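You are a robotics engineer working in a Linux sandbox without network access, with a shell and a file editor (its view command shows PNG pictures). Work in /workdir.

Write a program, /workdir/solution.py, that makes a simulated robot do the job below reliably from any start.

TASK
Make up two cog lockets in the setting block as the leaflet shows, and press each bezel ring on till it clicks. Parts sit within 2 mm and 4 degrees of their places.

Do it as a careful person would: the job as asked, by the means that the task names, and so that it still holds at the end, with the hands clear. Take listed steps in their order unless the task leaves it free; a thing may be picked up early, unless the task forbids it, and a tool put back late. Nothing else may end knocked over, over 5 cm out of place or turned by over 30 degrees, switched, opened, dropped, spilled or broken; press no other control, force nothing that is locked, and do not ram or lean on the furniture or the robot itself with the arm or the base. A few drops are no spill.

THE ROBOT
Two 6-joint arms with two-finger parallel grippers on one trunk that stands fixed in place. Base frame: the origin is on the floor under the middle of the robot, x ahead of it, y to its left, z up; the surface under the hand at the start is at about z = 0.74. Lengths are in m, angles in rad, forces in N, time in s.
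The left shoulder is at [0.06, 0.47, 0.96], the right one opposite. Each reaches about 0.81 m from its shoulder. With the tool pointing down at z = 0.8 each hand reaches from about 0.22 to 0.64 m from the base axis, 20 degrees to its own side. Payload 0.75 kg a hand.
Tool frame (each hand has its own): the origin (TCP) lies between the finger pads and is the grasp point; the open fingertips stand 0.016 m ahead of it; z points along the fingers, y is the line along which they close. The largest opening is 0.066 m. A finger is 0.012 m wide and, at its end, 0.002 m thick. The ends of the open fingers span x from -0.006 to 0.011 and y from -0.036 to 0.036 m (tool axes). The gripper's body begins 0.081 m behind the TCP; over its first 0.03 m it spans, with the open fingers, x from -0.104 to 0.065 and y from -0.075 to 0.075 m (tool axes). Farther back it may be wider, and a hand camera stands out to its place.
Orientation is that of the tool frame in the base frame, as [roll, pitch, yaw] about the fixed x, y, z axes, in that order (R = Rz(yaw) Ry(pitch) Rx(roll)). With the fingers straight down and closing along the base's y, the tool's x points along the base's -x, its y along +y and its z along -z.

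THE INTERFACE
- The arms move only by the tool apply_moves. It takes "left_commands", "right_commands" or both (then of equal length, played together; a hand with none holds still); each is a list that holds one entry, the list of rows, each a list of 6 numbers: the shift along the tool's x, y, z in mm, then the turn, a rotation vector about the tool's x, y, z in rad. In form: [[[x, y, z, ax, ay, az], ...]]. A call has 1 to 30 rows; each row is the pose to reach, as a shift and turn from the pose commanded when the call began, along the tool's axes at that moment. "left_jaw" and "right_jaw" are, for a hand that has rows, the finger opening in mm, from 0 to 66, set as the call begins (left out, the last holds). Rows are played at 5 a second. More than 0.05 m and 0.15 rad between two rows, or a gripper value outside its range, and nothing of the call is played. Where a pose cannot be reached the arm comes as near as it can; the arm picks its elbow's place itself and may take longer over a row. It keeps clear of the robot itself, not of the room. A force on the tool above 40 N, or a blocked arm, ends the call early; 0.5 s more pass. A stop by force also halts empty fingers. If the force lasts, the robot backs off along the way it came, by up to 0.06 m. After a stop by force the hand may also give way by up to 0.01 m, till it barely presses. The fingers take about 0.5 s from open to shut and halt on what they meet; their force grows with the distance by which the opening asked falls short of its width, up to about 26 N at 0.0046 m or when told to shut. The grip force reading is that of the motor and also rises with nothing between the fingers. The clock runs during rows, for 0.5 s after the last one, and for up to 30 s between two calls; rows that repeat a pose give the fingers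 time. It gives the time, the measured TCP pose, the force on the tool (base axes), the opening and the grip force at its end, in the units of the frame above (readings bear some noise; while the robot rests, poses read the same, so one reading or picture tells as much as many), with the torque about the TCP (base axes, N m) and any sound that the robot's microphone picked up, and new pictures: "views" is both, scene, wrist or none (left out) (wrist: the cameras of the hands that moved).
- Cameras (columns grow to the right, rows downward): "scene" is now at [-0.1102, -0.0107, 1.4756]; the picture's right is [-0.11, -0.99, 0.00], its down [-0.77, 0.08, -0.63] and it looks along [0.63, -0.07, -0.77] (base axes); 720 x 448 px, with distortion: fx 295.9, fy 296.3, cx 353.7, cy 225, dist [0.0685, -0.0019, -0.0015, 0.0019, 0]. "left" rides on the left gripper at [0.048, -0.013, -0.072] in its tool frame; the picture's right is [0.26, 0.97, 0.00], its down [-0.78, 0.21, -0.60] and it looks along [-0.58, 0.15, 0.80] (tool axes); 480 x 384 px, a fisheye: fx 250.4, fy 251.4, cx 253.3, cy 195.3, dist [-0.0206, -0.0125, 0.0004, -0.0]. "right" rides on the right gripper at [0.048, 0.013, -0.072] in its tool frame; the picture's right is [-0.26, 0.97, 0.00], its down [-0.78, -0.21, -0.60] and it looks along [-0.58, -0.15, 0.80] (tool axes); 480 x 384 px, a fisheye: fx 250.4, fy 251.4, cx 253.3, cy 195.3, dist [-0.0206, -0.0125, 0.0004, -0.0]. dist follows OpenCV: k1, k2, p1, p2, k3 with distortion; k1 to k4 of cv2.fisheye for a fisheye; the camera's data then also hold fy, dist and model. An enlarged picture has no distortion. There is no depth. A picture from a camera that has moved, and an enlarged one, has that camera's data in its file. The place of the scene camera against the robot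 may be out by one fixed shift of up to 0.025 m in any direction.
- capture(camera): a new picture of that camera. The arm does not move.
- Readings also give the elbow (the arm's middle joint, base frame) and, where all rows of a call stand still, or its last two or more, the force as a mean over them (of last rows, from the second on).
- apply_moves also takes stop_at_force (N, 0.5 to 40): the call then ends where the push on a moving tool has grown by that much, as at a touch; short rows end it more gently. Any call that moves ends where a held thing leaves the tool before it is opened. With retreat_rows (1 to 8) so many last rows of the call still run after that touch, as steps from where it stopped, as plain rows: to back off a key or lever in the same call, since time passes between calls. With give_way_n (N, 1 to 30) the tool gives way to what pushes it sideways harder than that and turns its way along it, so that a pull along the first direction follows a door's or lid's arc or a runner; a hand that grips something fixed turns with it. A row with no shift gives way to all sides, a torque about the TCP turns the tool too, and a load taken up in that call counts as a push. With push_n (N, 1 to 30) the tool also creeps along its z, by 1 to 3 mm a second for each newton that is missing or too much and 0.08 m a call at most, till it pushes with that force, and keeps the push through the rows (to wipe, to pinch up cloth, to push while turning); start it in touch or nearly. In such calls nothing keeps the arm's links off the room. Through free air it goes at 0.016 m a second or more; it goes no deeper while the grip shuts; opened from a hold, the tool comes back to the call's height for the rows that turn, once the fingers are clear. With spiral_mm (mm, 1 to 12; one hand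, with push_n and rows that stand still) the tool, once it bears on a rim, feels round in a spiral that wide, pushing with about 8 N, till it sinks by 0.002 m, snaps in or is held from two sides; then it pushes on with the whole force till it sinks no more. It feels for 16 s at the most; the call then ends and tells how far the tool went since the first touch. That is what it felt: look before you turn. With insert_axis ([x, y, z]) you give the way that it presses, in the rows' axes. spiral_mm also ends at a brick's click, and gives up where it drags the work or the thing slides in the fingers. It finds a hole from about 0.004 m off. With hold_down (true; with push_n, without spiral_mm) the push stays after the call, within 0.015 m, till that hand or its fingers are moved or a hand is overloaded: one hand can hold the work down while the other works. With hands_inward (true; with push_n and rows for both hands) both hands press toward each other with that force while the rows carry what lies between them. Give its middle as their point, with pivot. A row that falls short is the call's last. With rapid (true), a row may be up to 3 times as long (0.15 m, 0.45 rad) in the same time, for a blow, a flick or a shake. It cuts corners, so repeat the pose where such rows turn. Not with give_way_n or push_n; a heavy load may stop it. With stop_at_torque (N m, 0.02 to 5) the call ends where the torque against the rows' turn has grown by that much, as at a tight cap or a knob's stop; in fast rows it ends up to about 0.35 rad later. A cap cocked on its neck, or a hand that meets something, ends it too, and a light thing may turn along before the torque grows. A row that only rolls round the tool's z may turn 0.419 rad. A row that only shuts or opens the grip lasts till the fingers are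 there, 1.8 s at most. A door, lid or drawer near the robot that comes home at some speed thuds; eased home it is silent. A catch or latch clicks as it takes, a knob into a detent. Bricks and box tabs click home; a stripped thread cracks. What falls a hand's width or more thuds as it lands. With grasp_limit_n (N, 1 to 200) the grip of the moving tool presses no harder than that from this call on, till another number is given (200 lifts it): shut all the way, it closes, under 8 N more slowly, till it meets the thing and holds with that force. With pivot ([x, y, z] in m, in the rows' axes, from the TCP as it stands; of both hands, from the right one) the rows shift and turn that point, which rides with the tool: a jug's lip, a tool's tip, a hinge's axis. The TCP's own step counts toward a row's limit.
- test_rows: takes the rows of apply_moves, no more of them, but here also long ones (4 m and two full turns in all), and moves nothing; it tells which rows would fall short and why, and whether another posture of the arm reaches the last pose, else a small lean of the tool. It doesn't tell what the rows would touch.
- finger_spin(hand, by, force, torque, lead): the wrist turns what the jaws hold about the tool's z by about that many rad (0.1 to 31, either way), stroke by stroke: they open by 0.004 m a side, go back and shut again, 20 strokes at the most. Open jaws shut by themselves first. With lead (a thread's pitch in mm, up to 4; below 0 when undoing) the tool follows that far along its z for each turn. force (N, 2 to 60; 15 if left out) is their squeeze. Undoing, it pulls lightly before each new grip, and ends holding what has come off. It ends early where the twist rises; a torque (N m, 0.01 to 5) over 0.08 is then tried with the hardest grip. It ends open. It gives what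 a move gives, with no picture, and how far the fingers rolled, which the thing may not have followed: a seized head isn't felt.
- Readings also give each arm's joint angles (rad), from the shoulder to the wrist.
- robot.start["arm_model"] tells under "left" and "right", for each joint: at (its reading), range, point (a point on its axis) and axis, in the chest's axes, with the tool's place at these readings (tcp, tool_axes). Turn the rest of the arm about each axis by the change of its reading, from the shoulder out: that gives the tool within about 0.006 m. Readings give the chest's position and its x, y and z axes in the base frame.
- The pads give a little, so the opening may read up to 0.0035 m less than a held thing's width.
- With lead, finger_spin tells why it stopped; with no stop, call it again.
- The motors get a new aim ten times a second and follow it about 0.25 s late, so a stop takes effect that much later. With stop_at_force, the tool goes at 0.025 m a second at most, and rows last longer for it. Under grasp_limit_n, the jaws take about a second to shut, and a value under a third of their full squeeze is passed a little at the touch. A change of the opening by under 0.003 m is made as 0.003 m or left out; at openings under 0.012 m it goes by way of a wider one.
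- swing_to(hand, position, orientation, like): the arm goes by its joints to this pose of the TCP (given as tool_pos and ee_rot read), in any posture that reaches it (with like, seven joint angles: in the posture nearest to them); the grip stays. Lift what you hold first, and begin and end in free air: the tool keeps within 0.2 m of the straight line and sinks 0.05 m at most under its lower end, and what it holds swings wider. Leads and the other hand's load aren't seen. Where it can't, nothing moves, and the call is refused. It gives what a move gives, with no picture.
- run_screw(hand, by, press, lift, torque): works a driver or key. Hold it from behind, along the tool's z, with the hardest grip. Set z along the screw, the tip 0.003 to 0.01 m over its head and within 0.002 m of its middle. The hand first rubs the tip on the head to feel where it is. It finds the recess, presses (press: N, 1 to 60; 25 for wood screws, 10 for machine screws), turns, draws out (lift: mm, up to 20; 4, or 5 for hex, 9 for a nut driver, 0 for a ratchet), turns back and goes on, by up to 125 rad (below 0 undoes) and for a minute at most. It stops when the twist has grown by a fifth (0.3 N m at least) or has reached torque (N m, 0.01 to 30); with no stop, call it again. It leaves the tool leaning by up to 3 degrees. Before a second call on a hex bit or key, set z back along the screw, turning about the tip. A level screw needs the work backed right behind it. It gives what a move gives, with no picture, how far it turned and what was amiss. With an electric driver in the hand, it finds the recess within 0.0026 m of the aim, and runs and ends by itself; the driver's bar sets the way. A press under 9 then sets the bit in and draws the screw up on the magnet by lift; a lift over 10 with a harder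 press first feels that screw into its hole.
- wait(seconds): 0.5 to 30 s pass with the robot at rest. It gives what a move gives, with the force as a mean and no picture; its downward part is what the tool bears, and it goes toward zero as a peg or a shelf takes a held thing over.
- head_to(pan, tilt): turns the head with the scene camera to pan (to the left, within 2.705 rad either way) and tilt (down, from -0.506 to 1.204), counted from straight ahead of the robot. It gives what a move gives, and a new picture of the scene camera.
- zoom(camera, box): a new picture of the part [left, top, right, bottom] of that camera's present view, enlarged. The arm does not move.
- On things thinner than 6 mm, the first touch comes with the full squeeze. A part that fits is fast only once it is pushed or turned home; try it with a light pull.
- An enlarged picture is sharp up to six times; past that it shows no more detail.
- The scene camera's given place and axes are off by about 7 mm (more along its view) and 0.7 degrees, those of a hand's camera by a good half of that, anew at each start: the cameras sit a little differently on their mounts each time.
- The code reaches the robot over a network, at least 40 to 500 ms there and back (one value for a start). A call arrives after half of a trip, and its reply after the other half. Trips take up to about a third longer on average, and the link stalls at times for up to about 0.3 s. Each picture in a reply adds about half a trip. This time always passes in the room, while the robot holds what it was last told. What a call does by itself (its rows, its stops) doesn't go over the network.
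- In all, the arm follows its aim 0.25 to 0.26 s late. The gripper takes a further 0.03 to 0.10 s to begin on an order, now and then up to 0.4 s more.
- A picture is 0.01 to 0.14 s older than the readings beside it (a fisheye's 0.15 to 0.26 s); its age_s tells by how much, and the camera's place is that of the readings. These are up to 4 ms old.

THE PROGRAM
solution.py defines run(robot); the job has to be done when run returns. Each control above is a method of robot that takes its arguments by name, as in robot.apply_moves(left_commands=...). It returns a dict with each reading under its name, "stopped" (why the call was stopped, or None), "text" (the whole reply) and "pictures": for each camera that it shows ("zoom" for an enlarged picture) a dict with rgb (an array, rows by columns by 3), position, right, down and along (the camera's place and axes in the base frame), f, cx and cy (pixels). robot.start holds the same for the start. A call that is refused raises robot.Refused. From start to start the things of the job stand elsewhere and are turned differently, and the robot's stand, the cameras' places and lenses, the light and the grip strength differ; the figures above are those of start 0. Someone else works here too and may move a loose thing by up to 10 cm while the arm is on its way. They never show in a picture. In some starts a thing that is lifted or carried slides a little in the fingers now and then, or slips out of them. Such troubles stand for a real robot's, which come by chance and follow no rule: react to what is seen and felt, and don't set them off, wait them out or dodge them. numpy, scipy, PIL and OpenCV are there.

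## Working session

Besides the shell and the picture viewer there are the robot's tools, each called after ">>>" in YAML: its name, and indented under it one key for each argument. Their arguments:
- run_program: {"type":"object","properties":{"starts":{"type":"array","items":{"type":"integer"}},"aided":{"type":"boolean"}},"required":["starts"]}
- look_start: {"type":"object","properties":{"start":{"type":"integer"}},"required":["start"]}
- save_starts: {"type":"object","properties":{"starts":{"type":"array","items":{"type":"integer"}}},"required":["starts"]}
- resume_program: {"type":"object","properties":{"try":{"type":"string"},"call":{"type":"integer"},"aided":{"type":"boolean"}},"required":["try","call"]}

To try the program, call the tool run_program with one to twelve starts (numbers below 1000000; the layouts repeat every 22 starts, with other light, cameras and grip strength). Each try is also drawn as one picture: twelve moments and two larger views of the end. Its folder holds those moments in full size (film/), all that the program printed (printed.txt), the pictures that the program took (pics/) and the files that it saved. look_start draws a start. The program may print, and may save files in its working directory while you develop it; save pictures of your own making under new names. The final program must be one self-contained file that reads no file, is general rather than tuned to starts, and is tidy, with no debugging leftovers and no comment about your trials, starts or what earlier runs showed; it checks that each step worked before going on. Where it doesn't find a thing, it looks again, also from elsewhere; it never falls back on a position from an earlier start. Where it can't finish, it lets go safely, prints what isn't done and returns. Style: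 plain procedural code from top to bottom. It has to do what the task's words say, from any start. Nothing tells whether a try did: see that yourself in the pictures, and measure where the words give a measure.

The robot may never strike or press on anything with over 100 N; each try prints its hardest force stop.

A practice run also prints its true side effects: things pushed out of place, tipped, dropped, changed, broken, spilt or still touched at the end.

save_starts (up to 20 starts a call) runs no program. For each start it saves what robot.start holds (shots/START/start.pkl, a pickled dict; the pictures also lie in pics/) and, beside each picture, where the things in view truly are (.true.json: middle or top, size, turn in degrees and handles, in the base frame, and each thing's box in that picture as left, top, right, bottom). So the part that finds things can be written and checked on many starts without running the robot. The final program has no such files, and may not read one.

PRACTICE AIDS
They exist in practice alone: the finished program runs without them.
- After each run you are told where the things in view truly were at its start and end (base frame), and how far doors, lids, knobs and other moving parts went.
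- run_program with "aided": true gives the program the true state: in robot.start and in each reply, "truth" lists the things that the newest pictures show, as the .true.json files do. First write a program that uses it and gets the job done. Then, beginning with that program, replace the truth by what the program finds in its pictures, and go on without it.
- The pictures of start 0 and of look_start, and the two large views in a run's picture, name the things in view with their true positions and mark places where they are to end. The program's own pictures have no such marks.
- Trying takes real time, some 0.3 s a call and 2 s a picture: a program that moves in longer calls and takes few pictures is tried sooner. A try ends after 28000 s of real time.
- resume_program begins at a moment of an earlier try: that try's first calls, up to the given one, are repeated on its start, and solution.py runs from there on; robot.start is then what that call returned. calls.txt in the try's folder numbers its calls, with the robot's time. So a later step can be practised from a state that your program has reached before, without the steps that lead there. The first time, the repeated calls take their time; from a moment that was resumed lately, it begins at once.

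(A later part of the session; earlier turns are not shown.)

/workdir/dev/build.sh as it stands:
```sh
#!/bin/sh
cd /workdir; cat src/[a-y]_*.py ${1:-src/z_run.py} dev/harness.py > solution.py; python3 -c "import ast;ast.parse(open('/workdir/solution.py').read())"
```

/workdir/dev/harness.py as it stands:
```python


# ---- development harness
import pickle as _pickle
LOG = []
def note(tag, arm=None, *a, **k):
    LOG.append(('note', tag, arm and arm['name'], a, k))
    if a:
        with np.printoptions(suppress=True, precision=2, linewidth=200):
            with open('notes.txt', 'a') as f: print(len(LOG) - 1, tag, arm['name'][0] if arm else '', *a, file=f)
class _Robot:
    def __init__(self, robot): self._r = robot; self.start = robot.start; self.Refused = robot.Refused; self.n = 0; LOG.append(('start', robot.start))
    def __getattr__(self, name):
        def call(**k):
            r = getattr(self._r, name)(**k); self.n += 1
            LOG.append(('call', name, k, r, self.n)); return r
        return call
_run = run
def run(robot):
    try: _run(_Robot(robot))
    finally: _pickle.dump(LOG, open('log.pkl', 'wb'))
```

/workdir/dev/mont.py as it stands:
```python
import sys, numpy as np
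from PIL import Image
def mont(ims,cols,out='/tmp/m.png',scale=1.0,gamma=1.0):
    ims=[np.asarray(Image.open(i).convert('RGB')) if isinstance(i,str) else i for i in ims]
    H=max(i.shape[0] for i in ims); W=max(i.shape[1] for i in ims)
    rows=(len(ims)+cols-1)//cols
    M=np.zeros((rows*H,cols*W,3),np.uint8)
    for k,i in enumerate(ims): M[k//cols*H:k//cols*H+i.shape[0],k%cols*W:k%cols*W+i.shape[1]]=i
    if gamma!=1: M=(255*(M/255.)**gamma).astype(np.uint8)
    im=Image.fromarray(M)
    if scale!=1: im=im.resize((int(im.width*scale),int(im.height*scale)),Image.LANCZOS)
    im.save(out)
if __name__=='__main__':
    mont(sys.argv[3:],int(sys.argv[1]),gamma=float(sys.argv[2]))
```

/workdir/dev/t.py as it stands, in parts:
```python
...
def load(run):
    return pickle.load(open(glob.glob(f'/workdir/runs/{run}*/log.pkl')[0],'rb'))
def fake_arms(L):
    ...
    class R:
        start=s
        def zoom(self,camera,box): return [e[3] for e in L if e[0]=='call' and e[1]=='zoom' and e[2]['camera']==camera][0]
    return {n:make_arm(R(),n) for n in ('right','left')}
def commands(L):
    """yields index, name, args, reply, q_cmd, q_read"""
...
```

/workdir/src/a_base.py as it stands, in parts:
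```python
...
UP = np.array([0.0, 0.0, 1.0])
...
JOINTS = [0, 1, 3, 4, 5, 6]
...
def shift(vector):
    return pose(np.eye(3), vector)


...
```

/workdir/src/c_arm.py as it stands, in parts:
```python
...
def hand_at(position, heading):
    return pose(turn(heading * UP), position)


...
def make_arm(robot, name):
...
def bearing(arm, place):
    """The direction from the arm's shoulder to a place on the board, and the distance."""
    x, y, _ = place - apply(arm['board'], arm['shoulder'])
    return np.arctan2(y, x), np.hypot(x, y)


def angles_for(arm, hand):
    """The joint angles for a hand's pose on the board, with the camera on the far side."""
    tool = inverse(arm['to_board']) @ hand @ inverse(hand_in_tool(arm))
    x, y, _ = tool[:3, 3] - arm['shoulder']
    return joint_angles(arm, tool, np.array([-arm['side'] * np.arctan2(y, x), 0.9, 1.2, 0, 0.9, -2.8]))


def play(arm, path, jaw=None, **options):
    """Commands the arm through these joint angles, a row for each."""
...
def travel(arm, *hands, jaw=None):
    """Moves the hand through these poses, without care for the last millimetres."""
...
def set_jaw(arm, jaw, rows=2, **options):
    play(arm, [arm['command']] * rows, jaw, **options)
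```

```bash
cd /workdir && tail -50 runs/008_start0/solution.py | head -34; cat runs/008_start0/notes.txt | cut -c1-150 | head -60
```

```text
    arm = make_arm(robot, 'right')
    arm['board'] = arm['to_board'] = shift([-0.482, 0.1, -0.74])
    place = np.array([-0.1, -0.2, 0.2])
    travel(arm, hand_at(place, bearing(arm, place)[0] - 0.25))
    arm['lean'] = 0.5
    H = hand_at(np.array([0, -0.045, 0.085]), 0.45)
    travel(arm, H)
    def rep(tag):
        r = arm['reply']; C = forward(arm, arm['command'])[0]
        note(tag, arm, r['time_s'], (hand_now(arm)[:3, 3] - H[:3, 3]) / MM, (read_angles(arm, r) - arm['command']) * 1000, r['right_contact_force'])
    def at(dz): return angles_for(arm, shift(dz * MM * UP) @ H)
    for _ in range(3): play(arm, [arm['command']] * 10); rep('rest')
    z = 0
    for step in (0.02, 0.2, 1.0):
        for k in range(6):
            z += step * (1 if k < 3 else -1)
            play(arm, [at(z)]); rep(f'tiny{step}')
        play(arm, [arm['command']]); rep('   still')
    for tag, zs, opt in (('fast', (15, 15, 5, 0), {}), ('slow', (15, 15, 12, 9, 6, 4, 2, 1, 0), {}), ('hold', (15, 15, 5, 0, 0, 0, 0, 0, 0), {}), ('saf', (15, 15, 5, 0), dict(stop_at_force=35))):
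        for k in range(7):
            play(arm, [at(z) for z in zs], **opt); rep(tag)
            if tag == 'fast': play(arm, [arm['command']]); rep('   still')
    for k in range(7):
        play(arm, [at(15)] * 2); play(arm, [at(0)]); rep('two')
    down = (forward(arm, arm['command'])[0][:3, :3].T @ -UP).tolist()
    try:
        play(arm, [arm['command']] * 2, push_n=2, insert_axis=down); rep('push'); print(arm['reply']['text'])
        play(arm, [arm['command']]); rep('   still')
    except robot.Refused as e: print(e)


# ---- development harness
import pickle as _pickle
LOG = []
6 rest r 14.6 [-2.06 -1.93  0.35] [ 0.51 -6.55  8.68 -2.86  2.83  1.52] [-5.0, -5.2, 2.4]
8 rest r 17.2 [-1.76 -1.63  0.45] [ 0.59 -5.65  6.64 -2.27  3.95  0.92] [-4.5, -5.1, 2.1]
10 rest r 19.9 [-1.66 -1.4   0.65] [ 0.   -6.03  6.88  1.4   2.14 -2.91] [-3.2, -2.9, 2.1]
12 tiny0.02 r 20.8 [-1.56 -1.3   0.65] [ 0.03 -5.62  6.23  1.51  2.38 -3.02] [-3.3, -4.0, 1.8]
14 tiny0.02 r 21.6 [-1.56 -1.2   0.65] [ 0.2  -5.41  5.93  1.39  2.5  -2.77] [-3.2, -4.0, 2.3]
16 tiny0.02 r 22.5 [-1.46 -1.1   0.65] [ 0.23 -5.01  5.28  1.5   2.74 -2.88] [-2.0, -3.5, 3.4]
18 tiny0.02 r 23.4 [-1.46 -1.1   0.65] [ 0.23 -5.05  5.27  1.53  2.79 -2.91] [-3.5, -3.5, 1.8]
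20 tiny0.02 r 24.3 [-1.36 -1.    0.75] [ 0.26 -4.92  4.53  1.85  3.38 -3.25] [-3.3, -3.6, 1.6]
22 tiny0.02 r 25.1 [-1.36 -0.9   0.75] [ 0.43 -4.79  4.22  1.79  3.6  -3.06] [-3.7, -4.0, 2.1]
24    still r 26.0 [-1.26 -0.9   0.75] [ 0.28 -4.59  3.86  2.03  3.72 -3.42] [-2.6, -3.4, 2.2]
26 tiny0.2 r 26.9 [-1.06 -0.7   0.75] [ 0.34 -3.46  2.65  2.02  3.8  -3.38] [-5.7, -3.0, 1.9]
28 tiny0.2 r 27.8 [-0.96 -0.6   0.75] [ 0.36 -2.7   2.11  1.86  3.6  -3.19] [-4.6, -2.7, 1.1]
30 tiny0.2 r 28.6 [-0.96 -0.5   0.85] [ 0.54 -2.33  1.86  1.62  3.52 -2.8 ] [-4.5, -3.5, 1.9]
32 tiny0.2 r 29.5 [-0.83 -0.49  0.87] [ 0.59 -3.03  3.1  -0.85  1.25 -0.46] [-4.4, -3.5, 1.8]
34 tiny0.2 r 30.4 [-0.85 -0.51  0.85] [ 0.82 -2.8   1.04  0.16  5.27  0.35] [-5.2, -4.3, 1.0]
36 tiny0.2 r 31.3 [-0.75 -0.41  0.85] [ 0.84 -2.83  0.25  0.61  6.06 -0.12] [-4.4, -4.3, 1.2]
38    still r 32.1 [-0.75 -0.31  0.85] [ 1.02 -2.66 -0.05  0.51  6.23  0.1 ] [-4.1, -4.2, 1.9]
40 tiny1.0 r 33.0 [-0.65 -0.31  0.85] [ 0.87 -0.48  0.19 -0.74  3.87  1.39] [-4.3, -4.2, 0.7]
42 tiny1.0 r 33.9 [-0.85 -0.31  0.85] [ 1.15  1.09  1.53 -2.58  1.11  5.4 ] [-2.8, -1.7, -0.7]
44 tiny1.0 r 34.8 [-1.07 -0.5   0.65] [ 0.67  2.88  2.91 -1.43 -1.48  5.22] [-2.5, -0.5, 0.1]
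46 tiny1.0 r 35.6 [-1.07 -0.5   0.65] [0.67 0.91 2.29 0.03 1.01 3.59] [-2.3, -1.2, -1.1]
48 tiny1.0 r 36.5 [-0.97 -0.5   0.75] [ 0.53 -1.06  1.26  1.89  3.86  1.42] [-1.5, -0.5, 0.7]
50 tiny1.0 r 37.4 [-0.77 -0.2   0.85] [ 0.75 -2.33 -1.04  3.72  7.34 -0.46] [-4.0, -2.0, 1.2]
52    still r 38.2 [-0.75 -0.21  0.85] [ 1.39 -2.43 -0.47 -0.6   6.69  4.04] [-3.2, -1.5, 1.3]
54 fast r 39.8 [-0.09  0.86  3.5 ] [ 1.61 -6.56 -1.46  1.46  5.03 -7.01] [-2.0, -2.1, 2.3]
56    still r 40.6 [0.01 0.86 3.4 ] [ 1.46 -6.17 -1.76  1.55  4.9  -7.21] [-2.4, -2.0, 3.9]
58 fast r 42.1 [-0.12  0.55  3.48] [  0.65  -6.63  -2.15   5.95   7.09 -11.1 ] [-2.3, -2.8, 3.8]
60    still r 43.0 [-0.02  0.55  3.48] [  0.5   -6.43  -2.5    6.18   7.21 -11.46] [-2.0, -3.1, 2.4]
62 fast r 44.5 [-0.12  0.46  4.28] [  0.26  -8.43  -2.24   8.35   8.61 -14.71] [-2.3, -2.5, 3.0]
64    still r 45.3 [-0.12  0.35  3.48] [  0.3   -6.97  -1.53   6.14   6.75 -11.55] [-2.9, -3.6, 1.7]
66 fast r 46.8 [0.1  0.65 4.39] [ 0.84 -8.02 -2.99  5.01  8.61 -9.48] [-1.7, -1.8, 1.8]
68    still r 47.7 [0.2  0.75 4.29] [ 0.87 -7.45 -3.59  5.    8.65 -9.46] [-1.1, -2.3, 4.0]
70 fast r 49.2 [0.74 1.   5.32] [  0.12  -9.3   -2.81   5.59   5.2  -11.64] [-0.1, -0.8, 4.7]
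72    still r 50.1 [0.63 0.78 4.11] [ 0.35 -7.09 -2.21  2.39  3.96 -8.22] [-1.7, -2.0, 3.4]
74 fast r 51.5 [1.03 1.58 3.51] [ 0.94 -3.82 -5.6   2.86  3.99 -9.02] [-2.0, -0.7, 3.2]
76    still r 52.4 [1.03 1.58 3.41] [ 0.94 -3.62 -5.54  2.71  3.74 -8.86] [-0.6, 0.1, 3.2]
78 fast r 53.9 [0.78 1.06 2.48] [ -0.03  -2.08  -6.17   7.3    6.23 -13.73] [-2.6, -3.2, 2.7]
80    still r 54.8 [1.   1.27 2.6 ] [  0.22  -2.05  -5.84   4.79   4.15 -11.21] [-1.2, -1.4, 2.1]
82 slow r 57.3 [1.32 1.17 3.9 ] [ -0.09  -4.36  -6.68   4.86   6.44 -11.04] [-1.1, -2.0, 3.5]
84 slow r 59.7 [1.21 0.96 3.8 ] [ -0.39  -4.45  -6.51   6.13   7.19 -12.44] [-1.2, -2.6, 2.7]
86 slow r 62.2 [1.42 1.17 3.5 ] [ -0.24  -3.38  -6.79   4.51   5.57 -10.75] [-1.1, -2.1, 2.8]
88 slow r 64.7 [1.42 1.17 4.2 ] [ -0.24  -4.75  -7.24   5.53   7.31 -11.89] [-1.5, -0.6, 3.5]
90 slow r 67.2 [1.42 1.17 4.3 ] [ -0.24  -4.95  -7.3    5.67   7.56 -12.05] [-1.5, -2.2, 3.3]
92 slow r 69.7 [1.01 0.96 4.7 ] [ -0.09  -6.61  -6.36   6.96   9.19 -13.16] [-2.0, -2.5, 3.3]
94 slow r 72.2 [1.54 1.19 4.52] [-0.3  -5.68 -6.01  3.85  5.11 -6.9 ] [-0.1, -1.2, 2.3]
96 hold r 74.7 [1.72 1.98 3.6 ] [  0.5   -1.68 -10.27   5.77   7.22 -12.32] [-0.8, -0.9, 2.9]
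98 hold r 77.2 [1.42 1.36 4.8 ] [  0.33  -5.52  -8.35   5.05   9.46 -10.31] [-1.2, -1.1, 2.2]
100 hold r 79.7 [1.64 1.49 5.12] [ 0.17 -6.12 -7.72  4.16  7.38 -8.77] [-0.1, -0.5, 2.9]
102 hold r 82.2 [1.62 1.07 3.8 ] [ -0.72  -3.74  -7.4    5.52   6.39 -12.19] [-1.3, -1.7, 3.0]
104 hold r 84.7 [1.72 1.17 5.  ] [ -0.69  -5.71  -8.83   7.39   9.67 -14.26] [-0.2, -2.1, 3.5]
106 hold r 87.2 [1.72 1.17 4.5 ] [ -0.69  -4.74  -8.51   6.67   8.42 -13.46] [-1.6, -1.7, 2.4]
108 hold r 89.6 [1.39 0.96 4.19] [ -0.79  -4.58  -8.35   8.63   9.88 -15.27] [-2.0, -2.7, 2.9]
110 saf r 91.7 [2.04 1.79 5.02] [  0.1   -4.61 -10.02   4.67   8.12  -9.38] [0.4, 0.0, 3.9]
112 saf r 93.8 [2.08 1.92 6.14] [  0.14  -7.47  -8.22   4.11   6.04 -10.72] [1.8, 0.3, 3.4]
114 saf r 95.9 [2.04 1.3  4.92] [ -1.31  -5.41  -8.14   7.87   6.26 -13.36] [-1.2, -0.3, 4.1]
116 saf r 98.0 [2.04 1.1  4.82] [ -1.66  -5.56  -7.47   7.92   5.67 -13.65] [-0.8, -1.3, 3.8]
118 saf r 100.0 [1.83 1.41 4.52] [ -1.05  -4.93  -7.36   7.9    4.87 -13.88] [-0.2, -1.2, 3.1]
120 saf r 102.1 [2.04 1.2  4.92] [ -1.48  -5.58  -7.84   7.97   6.09 -13.59] [0.0, -0.2, 2.6]
122 saf r 104.2 [1.72 1.06 3.8 ] [ -0.65  -3.48  -7.87   4.58   6.82 -10.44] [-1.4, -1.3, 3.2]
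125 two r 106.2 [2.04 1.29 4.92] [ -0.86  -5.29  -8.38   5.45   6.91 -10.81] [1.2, -0.2, 3.6]
```

```bash
cd /workdir && cat > dev/t6.py <<'E'
exec(open('/workdir/dev/t.py').read())
L=load(sys.argv[1]); a0,a1=int(sys.argv[2]),int(sys.argv[3]); last={}
np.set_printoptions(suppress=True,precision=0,linewidth=220,formatter={'float':lambda x:'%5.0f'%x})
for i,n,a,r,qc,q,arm in commands(L):
    raw=np.array(r[n+'_joint angles'])[JOINTS]
    if n in last and a0<=i<a1:
        pc,pr=last[n]
        print(i,n[0],'dcmd',(qc-pc)*1000,'pre',(qc-pr)*1000,'move',(raw-pr)*1000,'post',(qc-raw)*1000,a.get(n+'_jaw',''))
    last[n]=qc,raw
E
python3 dev/t6.py 011_start1 0 100
```

```text
3 r dcmd [ -110   -53   182   -16  -187 -1242] pre [ -116   -63   192   -23  -194 -1252] move [ -111   -54   183   -13  -187 -1245] post [   -5    -9     9   -10    -7    -7] 
4 r dcmd [  267   406  -236  -234  -488   220] pre [  262   397  -227  -244  -495   213] move [  260   391  -224  -234  -482   206] post [    2     6    -3   -10   -13     7] 
5 r dcmd [   -0    55    31   -45   -82    51] pre [    2    61    28   -54   -94    58] move [    0    56    16   -41   -85    47] post [    2     5    12   -13    -9    11] 
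8 r dcmd [   -0    -0    -0    -2     0     2] pre [    2     5    12   -16    -9    13] move [    0     3     2     0    -2     2] post [    2     2    10   -16    -7    11] 
10 r dcmd [   -0     0    -0    -3    -1     2] pre [    2     2    10   -18    -8    13] move [    0     0     0   -20     2    14] post [    2     2    10     2   -10    -1] 
12 r dcmd [   -0    -0     0    10    -1    -6] pre [    2     2    10    11   -11    -7] move [    0     2     0    23    -2   -19] post [    2    -0    10   -12    -9    12] 
14 r dcmd [   -0     0    -0   -10    -2     7] pre [    2    -0    10   -22   -11    19] move [    0     0     2   -19    -9    14] post [    2    -0     8    -3    -2     5] 
16 r dcmd [    0    -0     0     6     3    -5] pre [    2    -0     8     3     0     0] move [    0     0     1    -2    -2     3] post [    2    -0     7     5     2    -3] 
18 r dcmd [    0    -0    -0     5     0    -3] pre [    2    -0     7    10     3    -6] move [    0     0     2    21     2    -8] post [    2    -0     5   -11     1     2] 
20 r dcmd [   -0     0    -0   -10    -1     7] pre [    2    -0     5   -21    -0     9] move [    0     0     0    -7     2     0] post [    2    -0     5   -14    -2     9] 
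22 r dcmd [    0    -0     0    -9    -3     7] pre [    2    -0     5   -23    -6    16] move [    0     0     0    -3     0    -2] post [    2    -0     5   -20    -6    18] 
24 r dcmd [   -0    -0    -0    -4    -5     4] pre [    2    -0     5   -24   -11    22] move [    0     0     0   -13     0     7] post [    2    -0     5   -11   -11    15] 
26 r dcmd [   -0     0    -0     6    -4    -3] pre [    2    -0     5    -5   -14    12] move [    0     0     0    -5    -9     7] post [    2    -0     5     0    -5     5] 
28 r dcmd [    0    -0     0     8     4    -7] pre [    2    -0     5     8    -2    -1] move [    0     0     0     2     0     0] post [    2    -0     5     6    -2    -1] 
30 r dcmd [   -0    -0     0     6     2    -5] pre [    2    -0     5    12     0    -6] move [    0     0     2    19     7    -7] post [    2    -0     3    -7    -7     1] 
32 r dcmd [    0    -0     0    -9    -3     7] pre [    2    -0     3   -15   -10     8] move [    0     0     0     2     0     0] post [    2    -0     3   -17   -10     8] 
34 r dcmd [   -0     0    -0    -9    -3     7] pre [    2    -0     3   -26   -13    14] move [    0     0     0   -19    -3     7] post [    2    -0     3    -7   -10     7] 
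37 r dcmd [    0    -0     0     0    -5     1] pre [    2    -0     3    -7   -15     9] move [    0     0     0     0    -2     2] post [    2    -0     3    -7   -13     7] 
39 r dcmd [    0     0    -0     0    -4     1] pre [    2    -0     3    -7   -17     8] move [    2     0     0    -6    -7     8] post [   -0    -0     3    -1   -10     0] 
41 r dcmd [    0     0     0     4     4    -4] pre [   -0    -0     3     3    -6    -4] move [    0     0    -2     0     0     0] post [   -0    -0     5     3    -6    -4] 
43 r dcmd [    0    -0     0     3     4    -3] pre [   -0    -0     5     6    -2    -7] move [    0     0     2     2     0     0] post [   -0    -0     3     4    -2    -7] 
45 r dcmd [   -0    -0     0    -0     4    -1] pre [   -0    -0     3     3     3    -8] move [    0     0     0     2     2     0] post [   -0    -0     3     1     1    -8] 
47 r dcmd [   -0    -0     0    -3     2     1] pre [   -0    -0     3    -1     3    -7] move [    0     0     0     9     8   -12] post [   -0    -0     3   -10    -5     5] 
49 r dcmd [   -0     0    -0    -7    -4     6] pre [   -0    -0     3   -17   -10    11] move [    0     0     0   -13    -3     7] post [   -0    -0     3    -4    -7     4] 
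51 r dcmd [   -0    -0     0    -1    -5     2] pre [   -0    -0     3    -6   -11     6] move [    0     0     0     2    -2     4] post [   -0    -0     3    -8    -9     2] 
53 r dcmd [    0    -0     0    -3    -3     3] pre [   -0    -0     3   -11   -12     5] move [    0     0     0     0     0    -2] post [   -0    -0     3   -11   -12     7] 
55 r dcmd [   -0     0    -0    -2    -2     2] pre [   -0    -0     3   -13   -14    10] move [    0     2    -2     0    -5     0] post [   -0    -2     5   -13    -9    10] 
57 r dcmd [   -0     0    -0     0     5    -2] pre [   -0    -2     5   -13    -5     8] move [    0     0     2    -7     0     2] post [   -0    -2     3    -6    -5     6] 
59 r dcmd [    0    -0     0     7     4    -6] pre [   -0    -2     3     1    -0    -0] move [    0     0     0     4     0     0] post [   -0    -2     3    -3    -0    -0] 
61 r dcmd [    0    -0     0     2     3    -3] pre [   -0    -2     3    -1     3    -3] move [    0     0     0     0     0     0] post [   -0    -2     3    -1     3    -3] 
63 r dcmd [   -0    -0     0     1     3    -2] pre [   -0    -2     3     1     6    -5] move [    0     0     0     1    12    -2] post [   -0    -2     3    -0    -6    -3] 
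66 r dcmd [    0    -0     0     8    -3    -4] pre [   -0    -2     3     8    -9    -7] move [    0     0     0    16    -3   -16] post [   -0    -2     3    -8    -6     9] 
68 r dcmd [    0     0    -0     1    -3     0] pre [   -0    -2     3    -7    -9     9] move [    0     0     0    -3     1     2] post [   -0    -2     3    -4   -10     7] 
70 r dcmd [    0     0    -0     4    -4    -1] pre [   -0    -2     3    -1   -14     6] move [    0     0     0     0    -3     5] post [   -0    -2     3    -1   -11     1] 
72 r dcmd [   -0    -0     0     4    -0    -2] pre [   -0    -2     3     3   -11    -2] move [    0     0     0     8     0    -2] post [   -0    -2     3    -5   -11     0] 
74 r dcmd [    0    -0     0    -7     1     4] pre [   -0    -2     3   -12   -11     5] move [    0     0     0     2     0    -3] post [   -0    -2     3   -14   -11     8] 
76 r dcmd [   -0     0    -0    -9     1     6] pre [   -0    -2     3   -23   -10    14] move [    0     0     0   -14    -4     0] post [   -0    -2     3    -9    -6    14] 
78 r dcmd [    0     0     0     4     5    -4] pre [   -0    -2     3    -4    -1     9] move [    0     0     0     0     6     3] post [   -0    -2     3    -4    -7     6] 
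80 r dcmd [    0    -0     0     7    -0    -5] pre [   -0    -2     3     2    -7     2] move [    0     0     0     5     1     2] post [   -0    -2     3    -3    -8    -0] 
82 r dcmd [    0    -0     0    -2    -2     2] pre [   -0    -2     3    -4   -10     2] move [    0     0     0     9     0    -3] post [   -0    -2     3   -13   -10     5] 
84 r dcmd [   -0    -0     0   -10    -2     7] pre [   -0    -2     3   -23   -12    12] move [    0     0    -2   -10    -1    -2] post [   -0    -2     5   -13   -11    14] 
86 r dcmd [   -0     0    -0     2    -2    -1] pre [   -0    -2     5   -12   -13    13] move [    0     0     0     0    -2     0] post [   -0    -2     5   -12   -11    13] 
88 r dcmd [    0     0    -0     4     1    -3] pre [   -0    -2     5    -8   -10    11] move [    0     0     0     0     0     0] post [   -0    -2     5    -8   -10    11] 
90 r dcmd [    0     0    -0     3     3    -3] pre [   -0    -2     5    -5    -7     8] move [    0     0     0    -4    -5     3] post [   -0    -2     5    -1    -2     5] 
92 r dcmd [    0    -0     0     6     5    -5] pre [   -0    -2     5     5     2    -1] move [    0     0     2     4     0     0] post [   -0    -2     3     1     2    -1] 
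94 r dcmd [   -0    -0     0     0    -0    -0] pre [   -0    -2     3     1     2    -1] move [    0     0     2     0     8     0] post [   -0    -2     1     1    -6    -1] 30.0
96 r dcmd [   -0    -0     0     0    -0    -0] pre [   -0    -2     1     1    -6    -1] move [    0     0     0    12     0    -5] post [   -0    -2     1   -11    -6     4] 60.0
98 r dcmd [    0   -55   -31    44    91   -53] pre [   -0   -57   -30    33    85   -49] move [    0   -42   -20    36    84   -43] post [   -0   -15   -10    -3     1    -6] 
99 r dcmd [   -0    55    31   -45   -82    51] pre [   -0    40    21   -47   -80    45] move [    0    35    11   -38   -73    36] post [   -0     5    10    -9    -7     9] 
```

```bash
cd /workdir && cat > dev/x4.py <<'E'
def run(robot):
    name, at = 'right', (0, -0.09, 0.11)
    arm = make_arm(robot, name)
    arm['board'] = arm['to_board'] = shift([-0.482, 0.1, -0.74])
    place = np.array([-0.1, 0.25 * arm['side'], 0.2])
    P = hand_at(place, bearing(arm, place)[0] + 0.25 * arm['side'])
    travel(arm, P)
    arm['lean'] = 0.5
    H = hand_at(np.array(at), bearing(arm, np.array(at))[0] + 0.25 * arm['side'])
    travel(arm, shift(0.03 * UP) @ H)
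    low, high = angles_for(arm, H), arm['command']
    play(arm, [low + s * (high - low) for s in (0.75, 0.52, 0.33, 0.18, 0.08, 0.02, 0, 0)])
    for k in range(4): play(arm, [arm['command']] * 3)
    for k in range(10): set_jaw(arm, 0.04 + 0.005 * (k % 2), 2)
    for step in ([0, 0, 0, 3, 0, -2.7], [0, 0, 0, 0, 2, 0], [1, 0, 0, 0, 0, 0]):
        for sign, n in ((1, 14), (-1, 20)):
            for k in range(n): play(arm, [arm['command'] + sign * np.array(step) / 1000])
    travel(arm, shift(0.05 * UP) @ P)
E
sh dev/build.sh dev/x4.py
```

```text
(no output)
```

>>> run_program:
  starts: [1]

```text
start 1: the program ran to its end; ended at 166 s after 122 calls; force stops 0; side effects: none; picture: runs/012_start1/film.png
truly, at the start (base frame, m): locket case middle [0.471, 0.045, 0.765], turned -90.0 degrees; finished brass disc middle [0.467, 0.125, 0.761], turned -90.0 degrees; copper cog middle [0.579, -0.035, 0.762], turned -90.0 degrees; locket case middle [0.471, -0.245, 0.765], turned -90.0 degrees; finished brass disc middle [0.467, -0.325, 0.761], turned -90.0 degrees; copper cog middle [0.579, -0.165, 0.762], turned -90.0 degrees; domed lens middle [0.562, -0.245, 0.765], turned -90.0 degrees; bezel ring middle [0.562, 0.128, 0.764], turned -90.0 degrees; bezel ring middle [0.562, -0.328, 0.764], turned -90.0 degrees; setting block middle [0.482, -0.1, 0.762], turned -90.0 degrees; blue job board middle [0.517, -0.1, 0.752], turned -90.0 degrees
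truly, at the end (base frame, m): locket case middle [0.471, 0.045, 0.765], turned -90.0 degrees; finished brass disc middle [0.467, 0.125, 0.761], turned -90.0 degrees; copper cog middle [0.579, -0.035, 0.762], turned -90.0 degrees; domed lens middle [0.562, 0.045, 0.765], turned -90.0 degrees; locket case middle [0.471, -0.245, 0.765], turned -90.0 degrees; finished brass disc middle [0.467, -0.325, 0.761], turned -90.0 degrees; copper cog middle [0.579, -0.165, 0.762], turned -90.0 degrees; domed lens middle [0.562, -0.245, 0.765], turned -90.0 degrees; bezel ring middle [0.562, 0.128, 0.764], turned -90.0 degrees; bezel ring middle [0.562, -0.328, 0.764], turned -90.0 degrees; setting block middle [0.482, -0.1, 0.762], turned -90.0 degrees; blue job board middle [0.517, -0.1, 0.752], turned -90.0 degrees; pendant box middle [0.372, -0.71, 0.749], turned -86.0 degrees; wax tin middle [0.462, -0.71, 0.748], turned -90.0 degrees
```

```bash
cd /workdir && python3 dev/t6.py 012_start1 0 300 | cut -c1-200 | sed -E 's/pre \[[^]]*\] //; s/  +/ /g'
```

```text
Traceback (most recent call last):
  File "/workdir/dev/t6.py", line 4, in <module>
    for i,n,a,r,qc,q,arm in commands(L):
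                            ~~~~~~~~^^^
  File "<string>", line 30, in commands
  File "<string>", line 27, in fake_arms
  File "/workdir/src/c_arm.py", line 60, in make_arm
    arm['zoom_mount'] = to_tool @ camera_pose(robot.zoom(camera=name, box=ZOOM_BOX)['pictures']['zoom'])
                                              ~~~~~~~~~~^^^^^^^^^^^^^^^^^^^^^^^^^^^
  File "<string>", line 26, in zoom
IndexError: list index out of range
```

```bash
cd /workdir && sed -i "s/def zoom(self,camera,box): return \[e\[3\] for e in L if e\[0\]=='call' and e\[1\]=='zoom' and e\[2\]\['camera'\]==camera\]\[0\]/def zoom(self,camera,box): return ([e[3] for e in L if e[0]=='call' and e[1]=='zoom' and e[2]['camera']==camera]+[e[3] for e in L if e[0]=='call' and e[1]=='zoom'])[0]/" dev/t.py && python3 dev/t6.py 012_start1 0 300 | cut -c1-200 | sed -E 's/pre \[[^]]*\] //; s/  +/ /g; s/-0/0/g; s/ r dcmd//'
```

```text
3 [ -110 -53 182 -16 -187 -1242] move [ -110 -54 183 -10 -187 -1245] post [ -6 -9 9 -9 -7 -7] 
4 [ 267 406 -236 -234 -488 220] move [ 259 389 -220 -243 -489 215] post [ 2 8 -7 0 -6 -2] 
5 [ 0 55 31 -45 -82 51] move [ 2 58 16 -44 -84 49] post [ 0 5 8 0 -3 0] 
6 [ 0 0 0 0 0 0] move [ 0 0 0 0 0 0] post [ 0 5 8 0 -3 0] 
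7 [ 0 0 0 0 0 0] move [ 0 0 1 0 0 2] post [ 0 5 7 0 -3 -2] 
8 [ 0 0 0 0 0 0] move [ 0 2 0 -1 -1 0] post [ 0 3 7 1 -2 -2] 
9 [ 0 0 0 0 0 0] move [ 0 0 0 0 0 0] post [ 0 3 7 1 -2 -2] 
10 [ 0 0 0 0 0 0] move [ 0 0 0 -4 3 0] post [ 0 3 7 5 -5 -2] 40.0
11 [ 0 0 0 0 0 0] move [ 0 1 2 0 -2 0] post [ 0 2 5 5 -3 -2] 45.0
12 [ 0 0 0 0 0 0] move [ 0 0 0 0 -3 1] post [ 0 2 5 5 0 -3] 40.0
13 [ 0 0 0 0 0 0] move [ 0 0 0 0 -2 0] post [ 0 2 5 5 2 -3] 45.0
14 [ 0 0 0 0 0 0] move [ 0 0 0 0 5 0] post [ 0 2 5 5 -3 -3] 40.0
15 [ 0 0 0 0 0 0] move [ 0 0 0 2 0 0] post [ 0 2 5 3 -3 -3] 45.0
16 [ 0 0 0 0 0 0] move [ 0 0 0 0 0 0] post [ 0 2 5 3 -3 -3] 40.0
17 [ 0 0 0 0 0 0] move [ 0 0 2 3 0 0] post [ 0 2 3 0 -3 -3] 45.0
18 [ 0 0 0 0 0 0] move [ 0 0 0 6 0 -1] post [ 0 2 3 -6 -3 -2] 40.0
19 [ 0 0 0 0 0 0] move [ 0 2 -2 -7 2 -2] post [ 0 0 5 1 -5 0] 45.0
20 [ 0 0 0 3 0 -3] move [ 0 0 0 0 0 0] post [ 0 0 5 4 -5 -2] 
21 [ 0 0 0 3 0 -3] move [ 0 0 0 0 0 0] post [ 0 0 5 7 -5 -5] 
22 [ 0 0 0 3 0 -3] move [ 0 0 0 1 0 0] post [ 0 0 5 9 -5 -8] 
23 [ 0 0 0 3 0 -3] move [ 0 0 0 0 0 0] post [ 0 0 5 12 -5 -10] 
24 [ 0 0 0 3 0 -3] move [ 0 0 0 0 2 0] post [ 0 0 5 15 -7 -13] 
25 [ 0 0 0 3 0 -3] move [ 0 0 2 20 -7 -16] post [ 0 0 3 -2 0 0] 
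26 [ 0 0 0 3 0 -3] move [ 0 0 0 1 2 0] post [ 0 0 3 0 -2 -3] 
27 [ 0 0 0 3 0 -3] move [ 0 0 0 0 0 0] post [ 0 0 3 3 -2 -5] 
28 [ 0 0 0 3 0 -3] move [ 0 0 0 0 0 0] post [ 0 0 3 6 -2 -8] 
29 [ 0 0 0 3 0 -3] move [ 0 0 0 16 0 -19] post [ 0 0 3 -7 -2 8] 
30 [ 0 0 0 3 0 -3] move [ 0 0 0 2 0 0] post [ 0 0 3 -6 -2 6] 
31 [ 0 0 0 3 0 -3] move [ 0 0 0 10 3 -7] post [ 0 0 3 -13 -5 10] 
32 [ 0 0 0 3 0 -3] move [ 0 0 0 0 0 0] post [ 0 0 3 -10 -5 7] 
33 [ 0 0 0 3 0 -3] move [ 0 0 0 0 0 0] post [ 0 0 3 -7 -5 5] 
34 [ 0 0 0 -3 0 3] move [ 0 0 0 0 0 0] post [ 0 0 3 -10 -5 7] 
35 [ 0 0 0 -3 0 3] move [ 0 0 0 0 0 0] post [ 0 0 3 -13 -5 10] 
36 [ 0 0 0 -3 0 3] move [ 0 0 0 -5 2 0] post [ 0 0 3 -11 -7 13] 
37 [ 0 0 0 -3 0 3] move [ 0 0 -2 -2 0 2] post [ 0 0 5 -12 -7 13] 
38 [ 0 0 0 -3 0 3] move [ 0 0 2 0 -2 0] post [ 0 0 3 -15 -5 16] 
39 [ 0 0 0 -3 0 3] move [ 0 0 -2 2 2 0] post [ 0 0 5 -20 -7 19] 
40 [ 0 0 0 -3 0 3] move [ 0 0 0 0 0 0] post [ 0 0 5 -23 -7 21] 
41 [ 0 0 0 -3 0 3] move [ 0 0 0 -10 2 7] post [ 0 0 5 -16 -9 17] 
42 [ 0 0 0 -3 0 3] move [ 0 0 0 -11 -4 5] post [ 0 0 5 -8 -5 15] 
43 [ 0 0 0 -3 0 3] move [ 0 0 0 0 0 0] post [ 0 0 5 -11 -5 18] 
44 [ 0 0 0 -3 0 3] move [ 0 0 0 0 0 0] post [ 0 0 5 -14 -5 20] 
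45 [ 0 0 0 -3 0 3] move [ 0 0 0 0 0 0] post [ 0 0 5 -17 -5 23] 
46 [ 0 0 0 -3 0 3] move [ 0 0 0 -16 2 19] post [ 0 0 5 -4 -7 7] 
47 [ 0 0 0 -3 0 3] move [ 0 0 0 0 0 0] post [ 0 0 5 -7 -7 9] 
48 [ 0 0 0 -3 0 3] move [ 0 0 2 0 0 0] post [ 0 0 3 -10 -7 12] 
49 [ 0 0 0 -3 0 3] move [ 0 0 0 0 0 0] post [ 0 0 3 -13 -7 15] 
50 [ 0 0 0 -3 0 3] move [ 0 0 0 0 0 0] post [ 0 0 3 -16 -7 17] 
51 [ 0 0 0 -3 0 3] move [ 0 0 0 2 0 0] post [ 0 0 3 -21 -7 20] 
52 [ 0 0 0 -3 0 3] move [ 0 0 -2 -5 0 0] post [ 0 0 5 -19 -7 23] 
53 [ 0 0 0 -3 0 3] move [ 0 0 0 -9 2 12] post [ 0 0 5 -13 -9 14] 
54 [ 0 0 0 0 2 0] move [ 0 0 0 -9 1 7] post [ 0 0 5 -4 -8 7] 
55 [ 0 0 0 0 2 0] move [ 0 0 0 0 0 0] post [ 0 0 5 -4 -6 7] 
56 [ 0 0 0 0 2 0] move [ 0 2 0 -1 -1 2] post [ 0 -2 5 -3 -3 5] 
57 [ 0 0 0 0 2 0] move [ 0 0 2 0 -2 0] post [ 0 -2 3 -3 1 5] 
58 [ 0 0 0 0 2 0] move [ 0 0 0 5 0 0] post [ 0 -2 3 -8 3 5] 
59 [ 0 0 0 0 2 0] move [ 0 0 0 2 12 -2] post [ 0 -2 3 -10 -7 7] 
60 [ 0 0 0 0 2 0] move [ 0 0 0 0 0 0] post [ 0 -2 3 -10 -5 7] 
61 [ 0 0 0 0 2 0] move [ 0 0 0 0 0 0] post [ 0 -2 3 -10 -3 7] 
62 [ 0 0 0 0 2 0] move [ 0 0 0 0 0 0] post [ 0 -2 3 -10 -1 7] 
63 [ 0 0 0 0 2 0] move [ 0 0 0 0 0 0] post [ 0 -2 3 -10 1 7] 
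64 [ 0 0 0 0 2 0] move [ 0 0 0 1 12 -1] post [ 0 -2 3 -11 -9 8] 
65 [ 0 0 0 0 2 0] move [ 0 0 0 2 0 0] post [ 0 -2 3 -13 -7 8] 
66 [ 0 0 0 0 2 0] move [ 0 0 0 0 0 0] post [ 0 -2 3 -13 -5 8] 
67 [ 0 0 0 0 2 0] move [ 0 0 0 0 0 0] post [ 0 -2 3 -13 -3 8] 
68 [ 0 0 0 0 -2 0] move [ 0 0 0 0 0 0] post [ 0 -2 3 -13 -5 8] 
69 [ 0 0 0 0 -2 0] move [ 0 0 0 0 2 0] post [ 0 -2 3 -13 -9 8] 
70 [ 0 0 0 0 -2 0] move [ 0 0 0 0 0 0] post [ 0 -2 3 -13 -11 8] 
71 [ 0 0 0 0 -2 0] move [ 0 0 -2 0 0 0] post [ 0 -2 5 -13 -13 8] 
72 [ 0 0 0 0 -2 0] move [ 0 0 0 4 -5 -4] post [ 0 -2 5 -17 -10 12] 
73 [ 0 0 0 0 -2 0] move [ 0 0 0 0 0 0] post [ 0 -2 5 -17 -12 12] 
74 [ 0 0 0 0 -2 0] move [ 0 0 0 0 0 0] post [ 0 -2 5 -17 -14 12] 
75 [ 0 0 0 0 -2 0] move [ 0 0 4 -16 -18 11] post [ 0 -2 1 -1 2 1] 
76 [ 0 0 0 0 -2 0] move [ 0 0 0 7 2 -2] post [ 0 -2 1 -8 -2 3] 
77 [ 0 0 0 0 -2 0] move [ 0 0 0 0 2 0] post [ 0 -2 1 -8 -6 3] 
78 [ 0 0 0 0 -2 0] move [ 0 0 0 0 2 0] post [ 0 -2 1 -8 -10 3] 
79 [ 0 0 0 0 -2 0] move [ 0 0 -2 3 -7 -5] post [ 0 -2 3 -11 -5 8] 
80 [ 0 0 0 0 -2 0] move [ 0 0 0 2 0 0] post [ 0 -2 3 -13 -7 8] 
81 [ 0 0 0 0 -2 0] move [ 0 0 0 0 0 0] post [ 0 -2 3 -13 -9 8] 
82 [ 0 0 0 0 -2 0] move [ 0 0 0 0 0 0] post [ 0 -2 3 -13 -11 8] 
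83 [ 0 0 0 0 -2 0] move [ 0 0 0 2 0 -4] post [ 0 -2 3 -15 -13 12] 
84 [ 0 0 0 0 -2 0] move [ 0 0 0 -19 -11 16] post [ 0 -2 3 4 -4 -4] 
85 [ 0 0 0 0 -2 0] move [ 0 0 0 0 -2 0] post [ 0 -2 3 4 -4 -4] 
86 [ 0 0 0 0 -2 0] move [ 0 0 0 0 4 0] post [ 0 -2 3 4 -10 -4] 
87 [ 0 0 0 0 -2 0] move [ 0 0 0 0 0 0] post [ 0 -2 3 4 -12 -4] 
88 [ 1 0 0 0 0 0] move [ 0 0 0 1 -7 0] post [ 1 -2 3 3 -5 -4] 
89 [ 1 0 0 0 0 0] move [ 0 0 0 0 -4 0] post [ 2 -2 3 3 -1 -4] 
90 [ 1 0 0 0 0 0] move [ 0 0 0 0 0 0] post [ 3 -2 3 3 -1 -4] 
91 [ 1 0 0 0 0 0] move [ 0 0 2 -1 0 0] post [ 4 -2 1 4 -1 -4] 
92 [ 1 0 0 0 0 0] move [ 0 0 0 0 0 0] post [ 5 -2 1 4 -1 -4] 
93 [ 1 0 0 0 0 0] move [ 1 0 0 -2 0 0] post [ 5 -2 1 6 -1 -4] 
94 [ 1 0 0 0 0 0] move [ 2 0 0 -2 2 2] post [ 4 -2 1 8 -3 -6] 
95 [ 1 0 0 0 0 0] move [ 2 0 0 0 0 1] post [ 3 -2 1 8 -3 -7] 
96 [ 1 0 0 0 0 0] move [ 1 0 0 11 5 -7] post [ 3 -2 1 -3 -8 0] 
97 [ 1 0 0 0 0 0] move [ 0 0 0 5 -3 -3] post [ 4 -2 1 -8 -5 3] 
98 [ 1 0 0 0 0 0] move [ 0 0 0 -2 0 0] post [ 5 -2 1 -6 -5 3] 
99 [ 1 0 0 0 0 0] move [ 2 0 0 0 0 0] post [ 4 -2 1 -6 -5 3] 
100 [ 1 0 0 0 0 0] move [ 0 0 0 0 0 0] post [ 5 -2 1 -6 -5 3] 
101 [ 1 0 0 0 0 0] move [ 2 0 0 -2 0 0] post [ 4 -2 1 -4 -5 3] 
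102 [ -1 0 0 0 0 0] move [ 0 0 0 -1 -2 0] post [ 3 -2 1 -3 -3 3] 
103 [ -1 0 0 0 0 0] move [ 0 0 1 0 -3 2] post [ 2 -2 0 -3 0 1] 
104 [ -1 0 0 0 0 0] move [ 0 0 0 0 0 0] post [ 1 -2 0 -3 0 1] 
105 [ -1 0 0 0 0 0] move [ 0 0 0 3 0 -2] post [ 0 -2 0 -6 0 3] 
106 [ -1 0 0 0 0 0] move [ 0 -2 0 2 0 -2] post [ -1 0 0 -8 0 5] 
107 [ -1 0 0 0 0 0] move [ 0 0 0 0 0 0] post [ -2 0 0 -8 0 5] 
108 [ -1 0 0 0 0 0] move [ 0 2 0 0 -2 0] post [ -3 -2 0 -8 2 5] 
109 [ -1 0 0 0 0 0] move [ 0 -2 0 0 0 -2] post [ -4 0 0 -8 2 7] 
110 [ -1 0 0 0 0 0] move [ 0 0 0 0 0 0] post [ -5 0 0 -8 2 7] 
111 [ -1 0 0 0 0 0] move [ 0 0 0 -11 2 9] post [ -6 0 0 3 0 -2] 
112 [ -1 0 0 0 0 0] move [ 0 0 2 0 0 0] post [ -7 0 -2 3 0 -2] 
113 [ -1 0 0 0 0 0] move [ -2 0 0 2 0 0] post [ -6 0 -2 1 0 -2] 
114 [ -1 0 0 0 0 0] move [ 0 0 0 0 0 0] post [ -7 0 -2 1 0 -2] 
115 [ -1 0 0 0 0 0] move [ 0 0 0 0 0 0] post [ -8 0 -2 1 0 -2] 
116 [ -1 0 0 0 0 0] move [ -2 0 0 0 0 0] post [ -7 0 -2 1 0 -2] 
117 [ -1 0 0 0 0 0] move [ 0 0 0 0 -2 0] post [ -8 0 -2 1 2 -2] 
118 [ -1 0 0 0 0 0] move [ -5 0 0 4 0 -5] post [ -4 0 -2 -3 2 3] 
119 [ -1 0 0 0 0 0] move [ 0 0 0 -4 0 3] post [ -5 0 -2 1 2 0] 
120 [ -1 0 0 0 0 0] move [ 0 0 0 -9 0 6] post [ -6 0 -2 10 2 -6] 
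121 [ -1 0 0 0 0 0] move [ -1 0 0 2 0 0] post [ -6 0 -2 8 2 -6] 
122 [ -182 -713 362 116 361 -114] move [ -185 -705 354 129 360 -124] post [ -3 -9 5 -5 3 3] 
```

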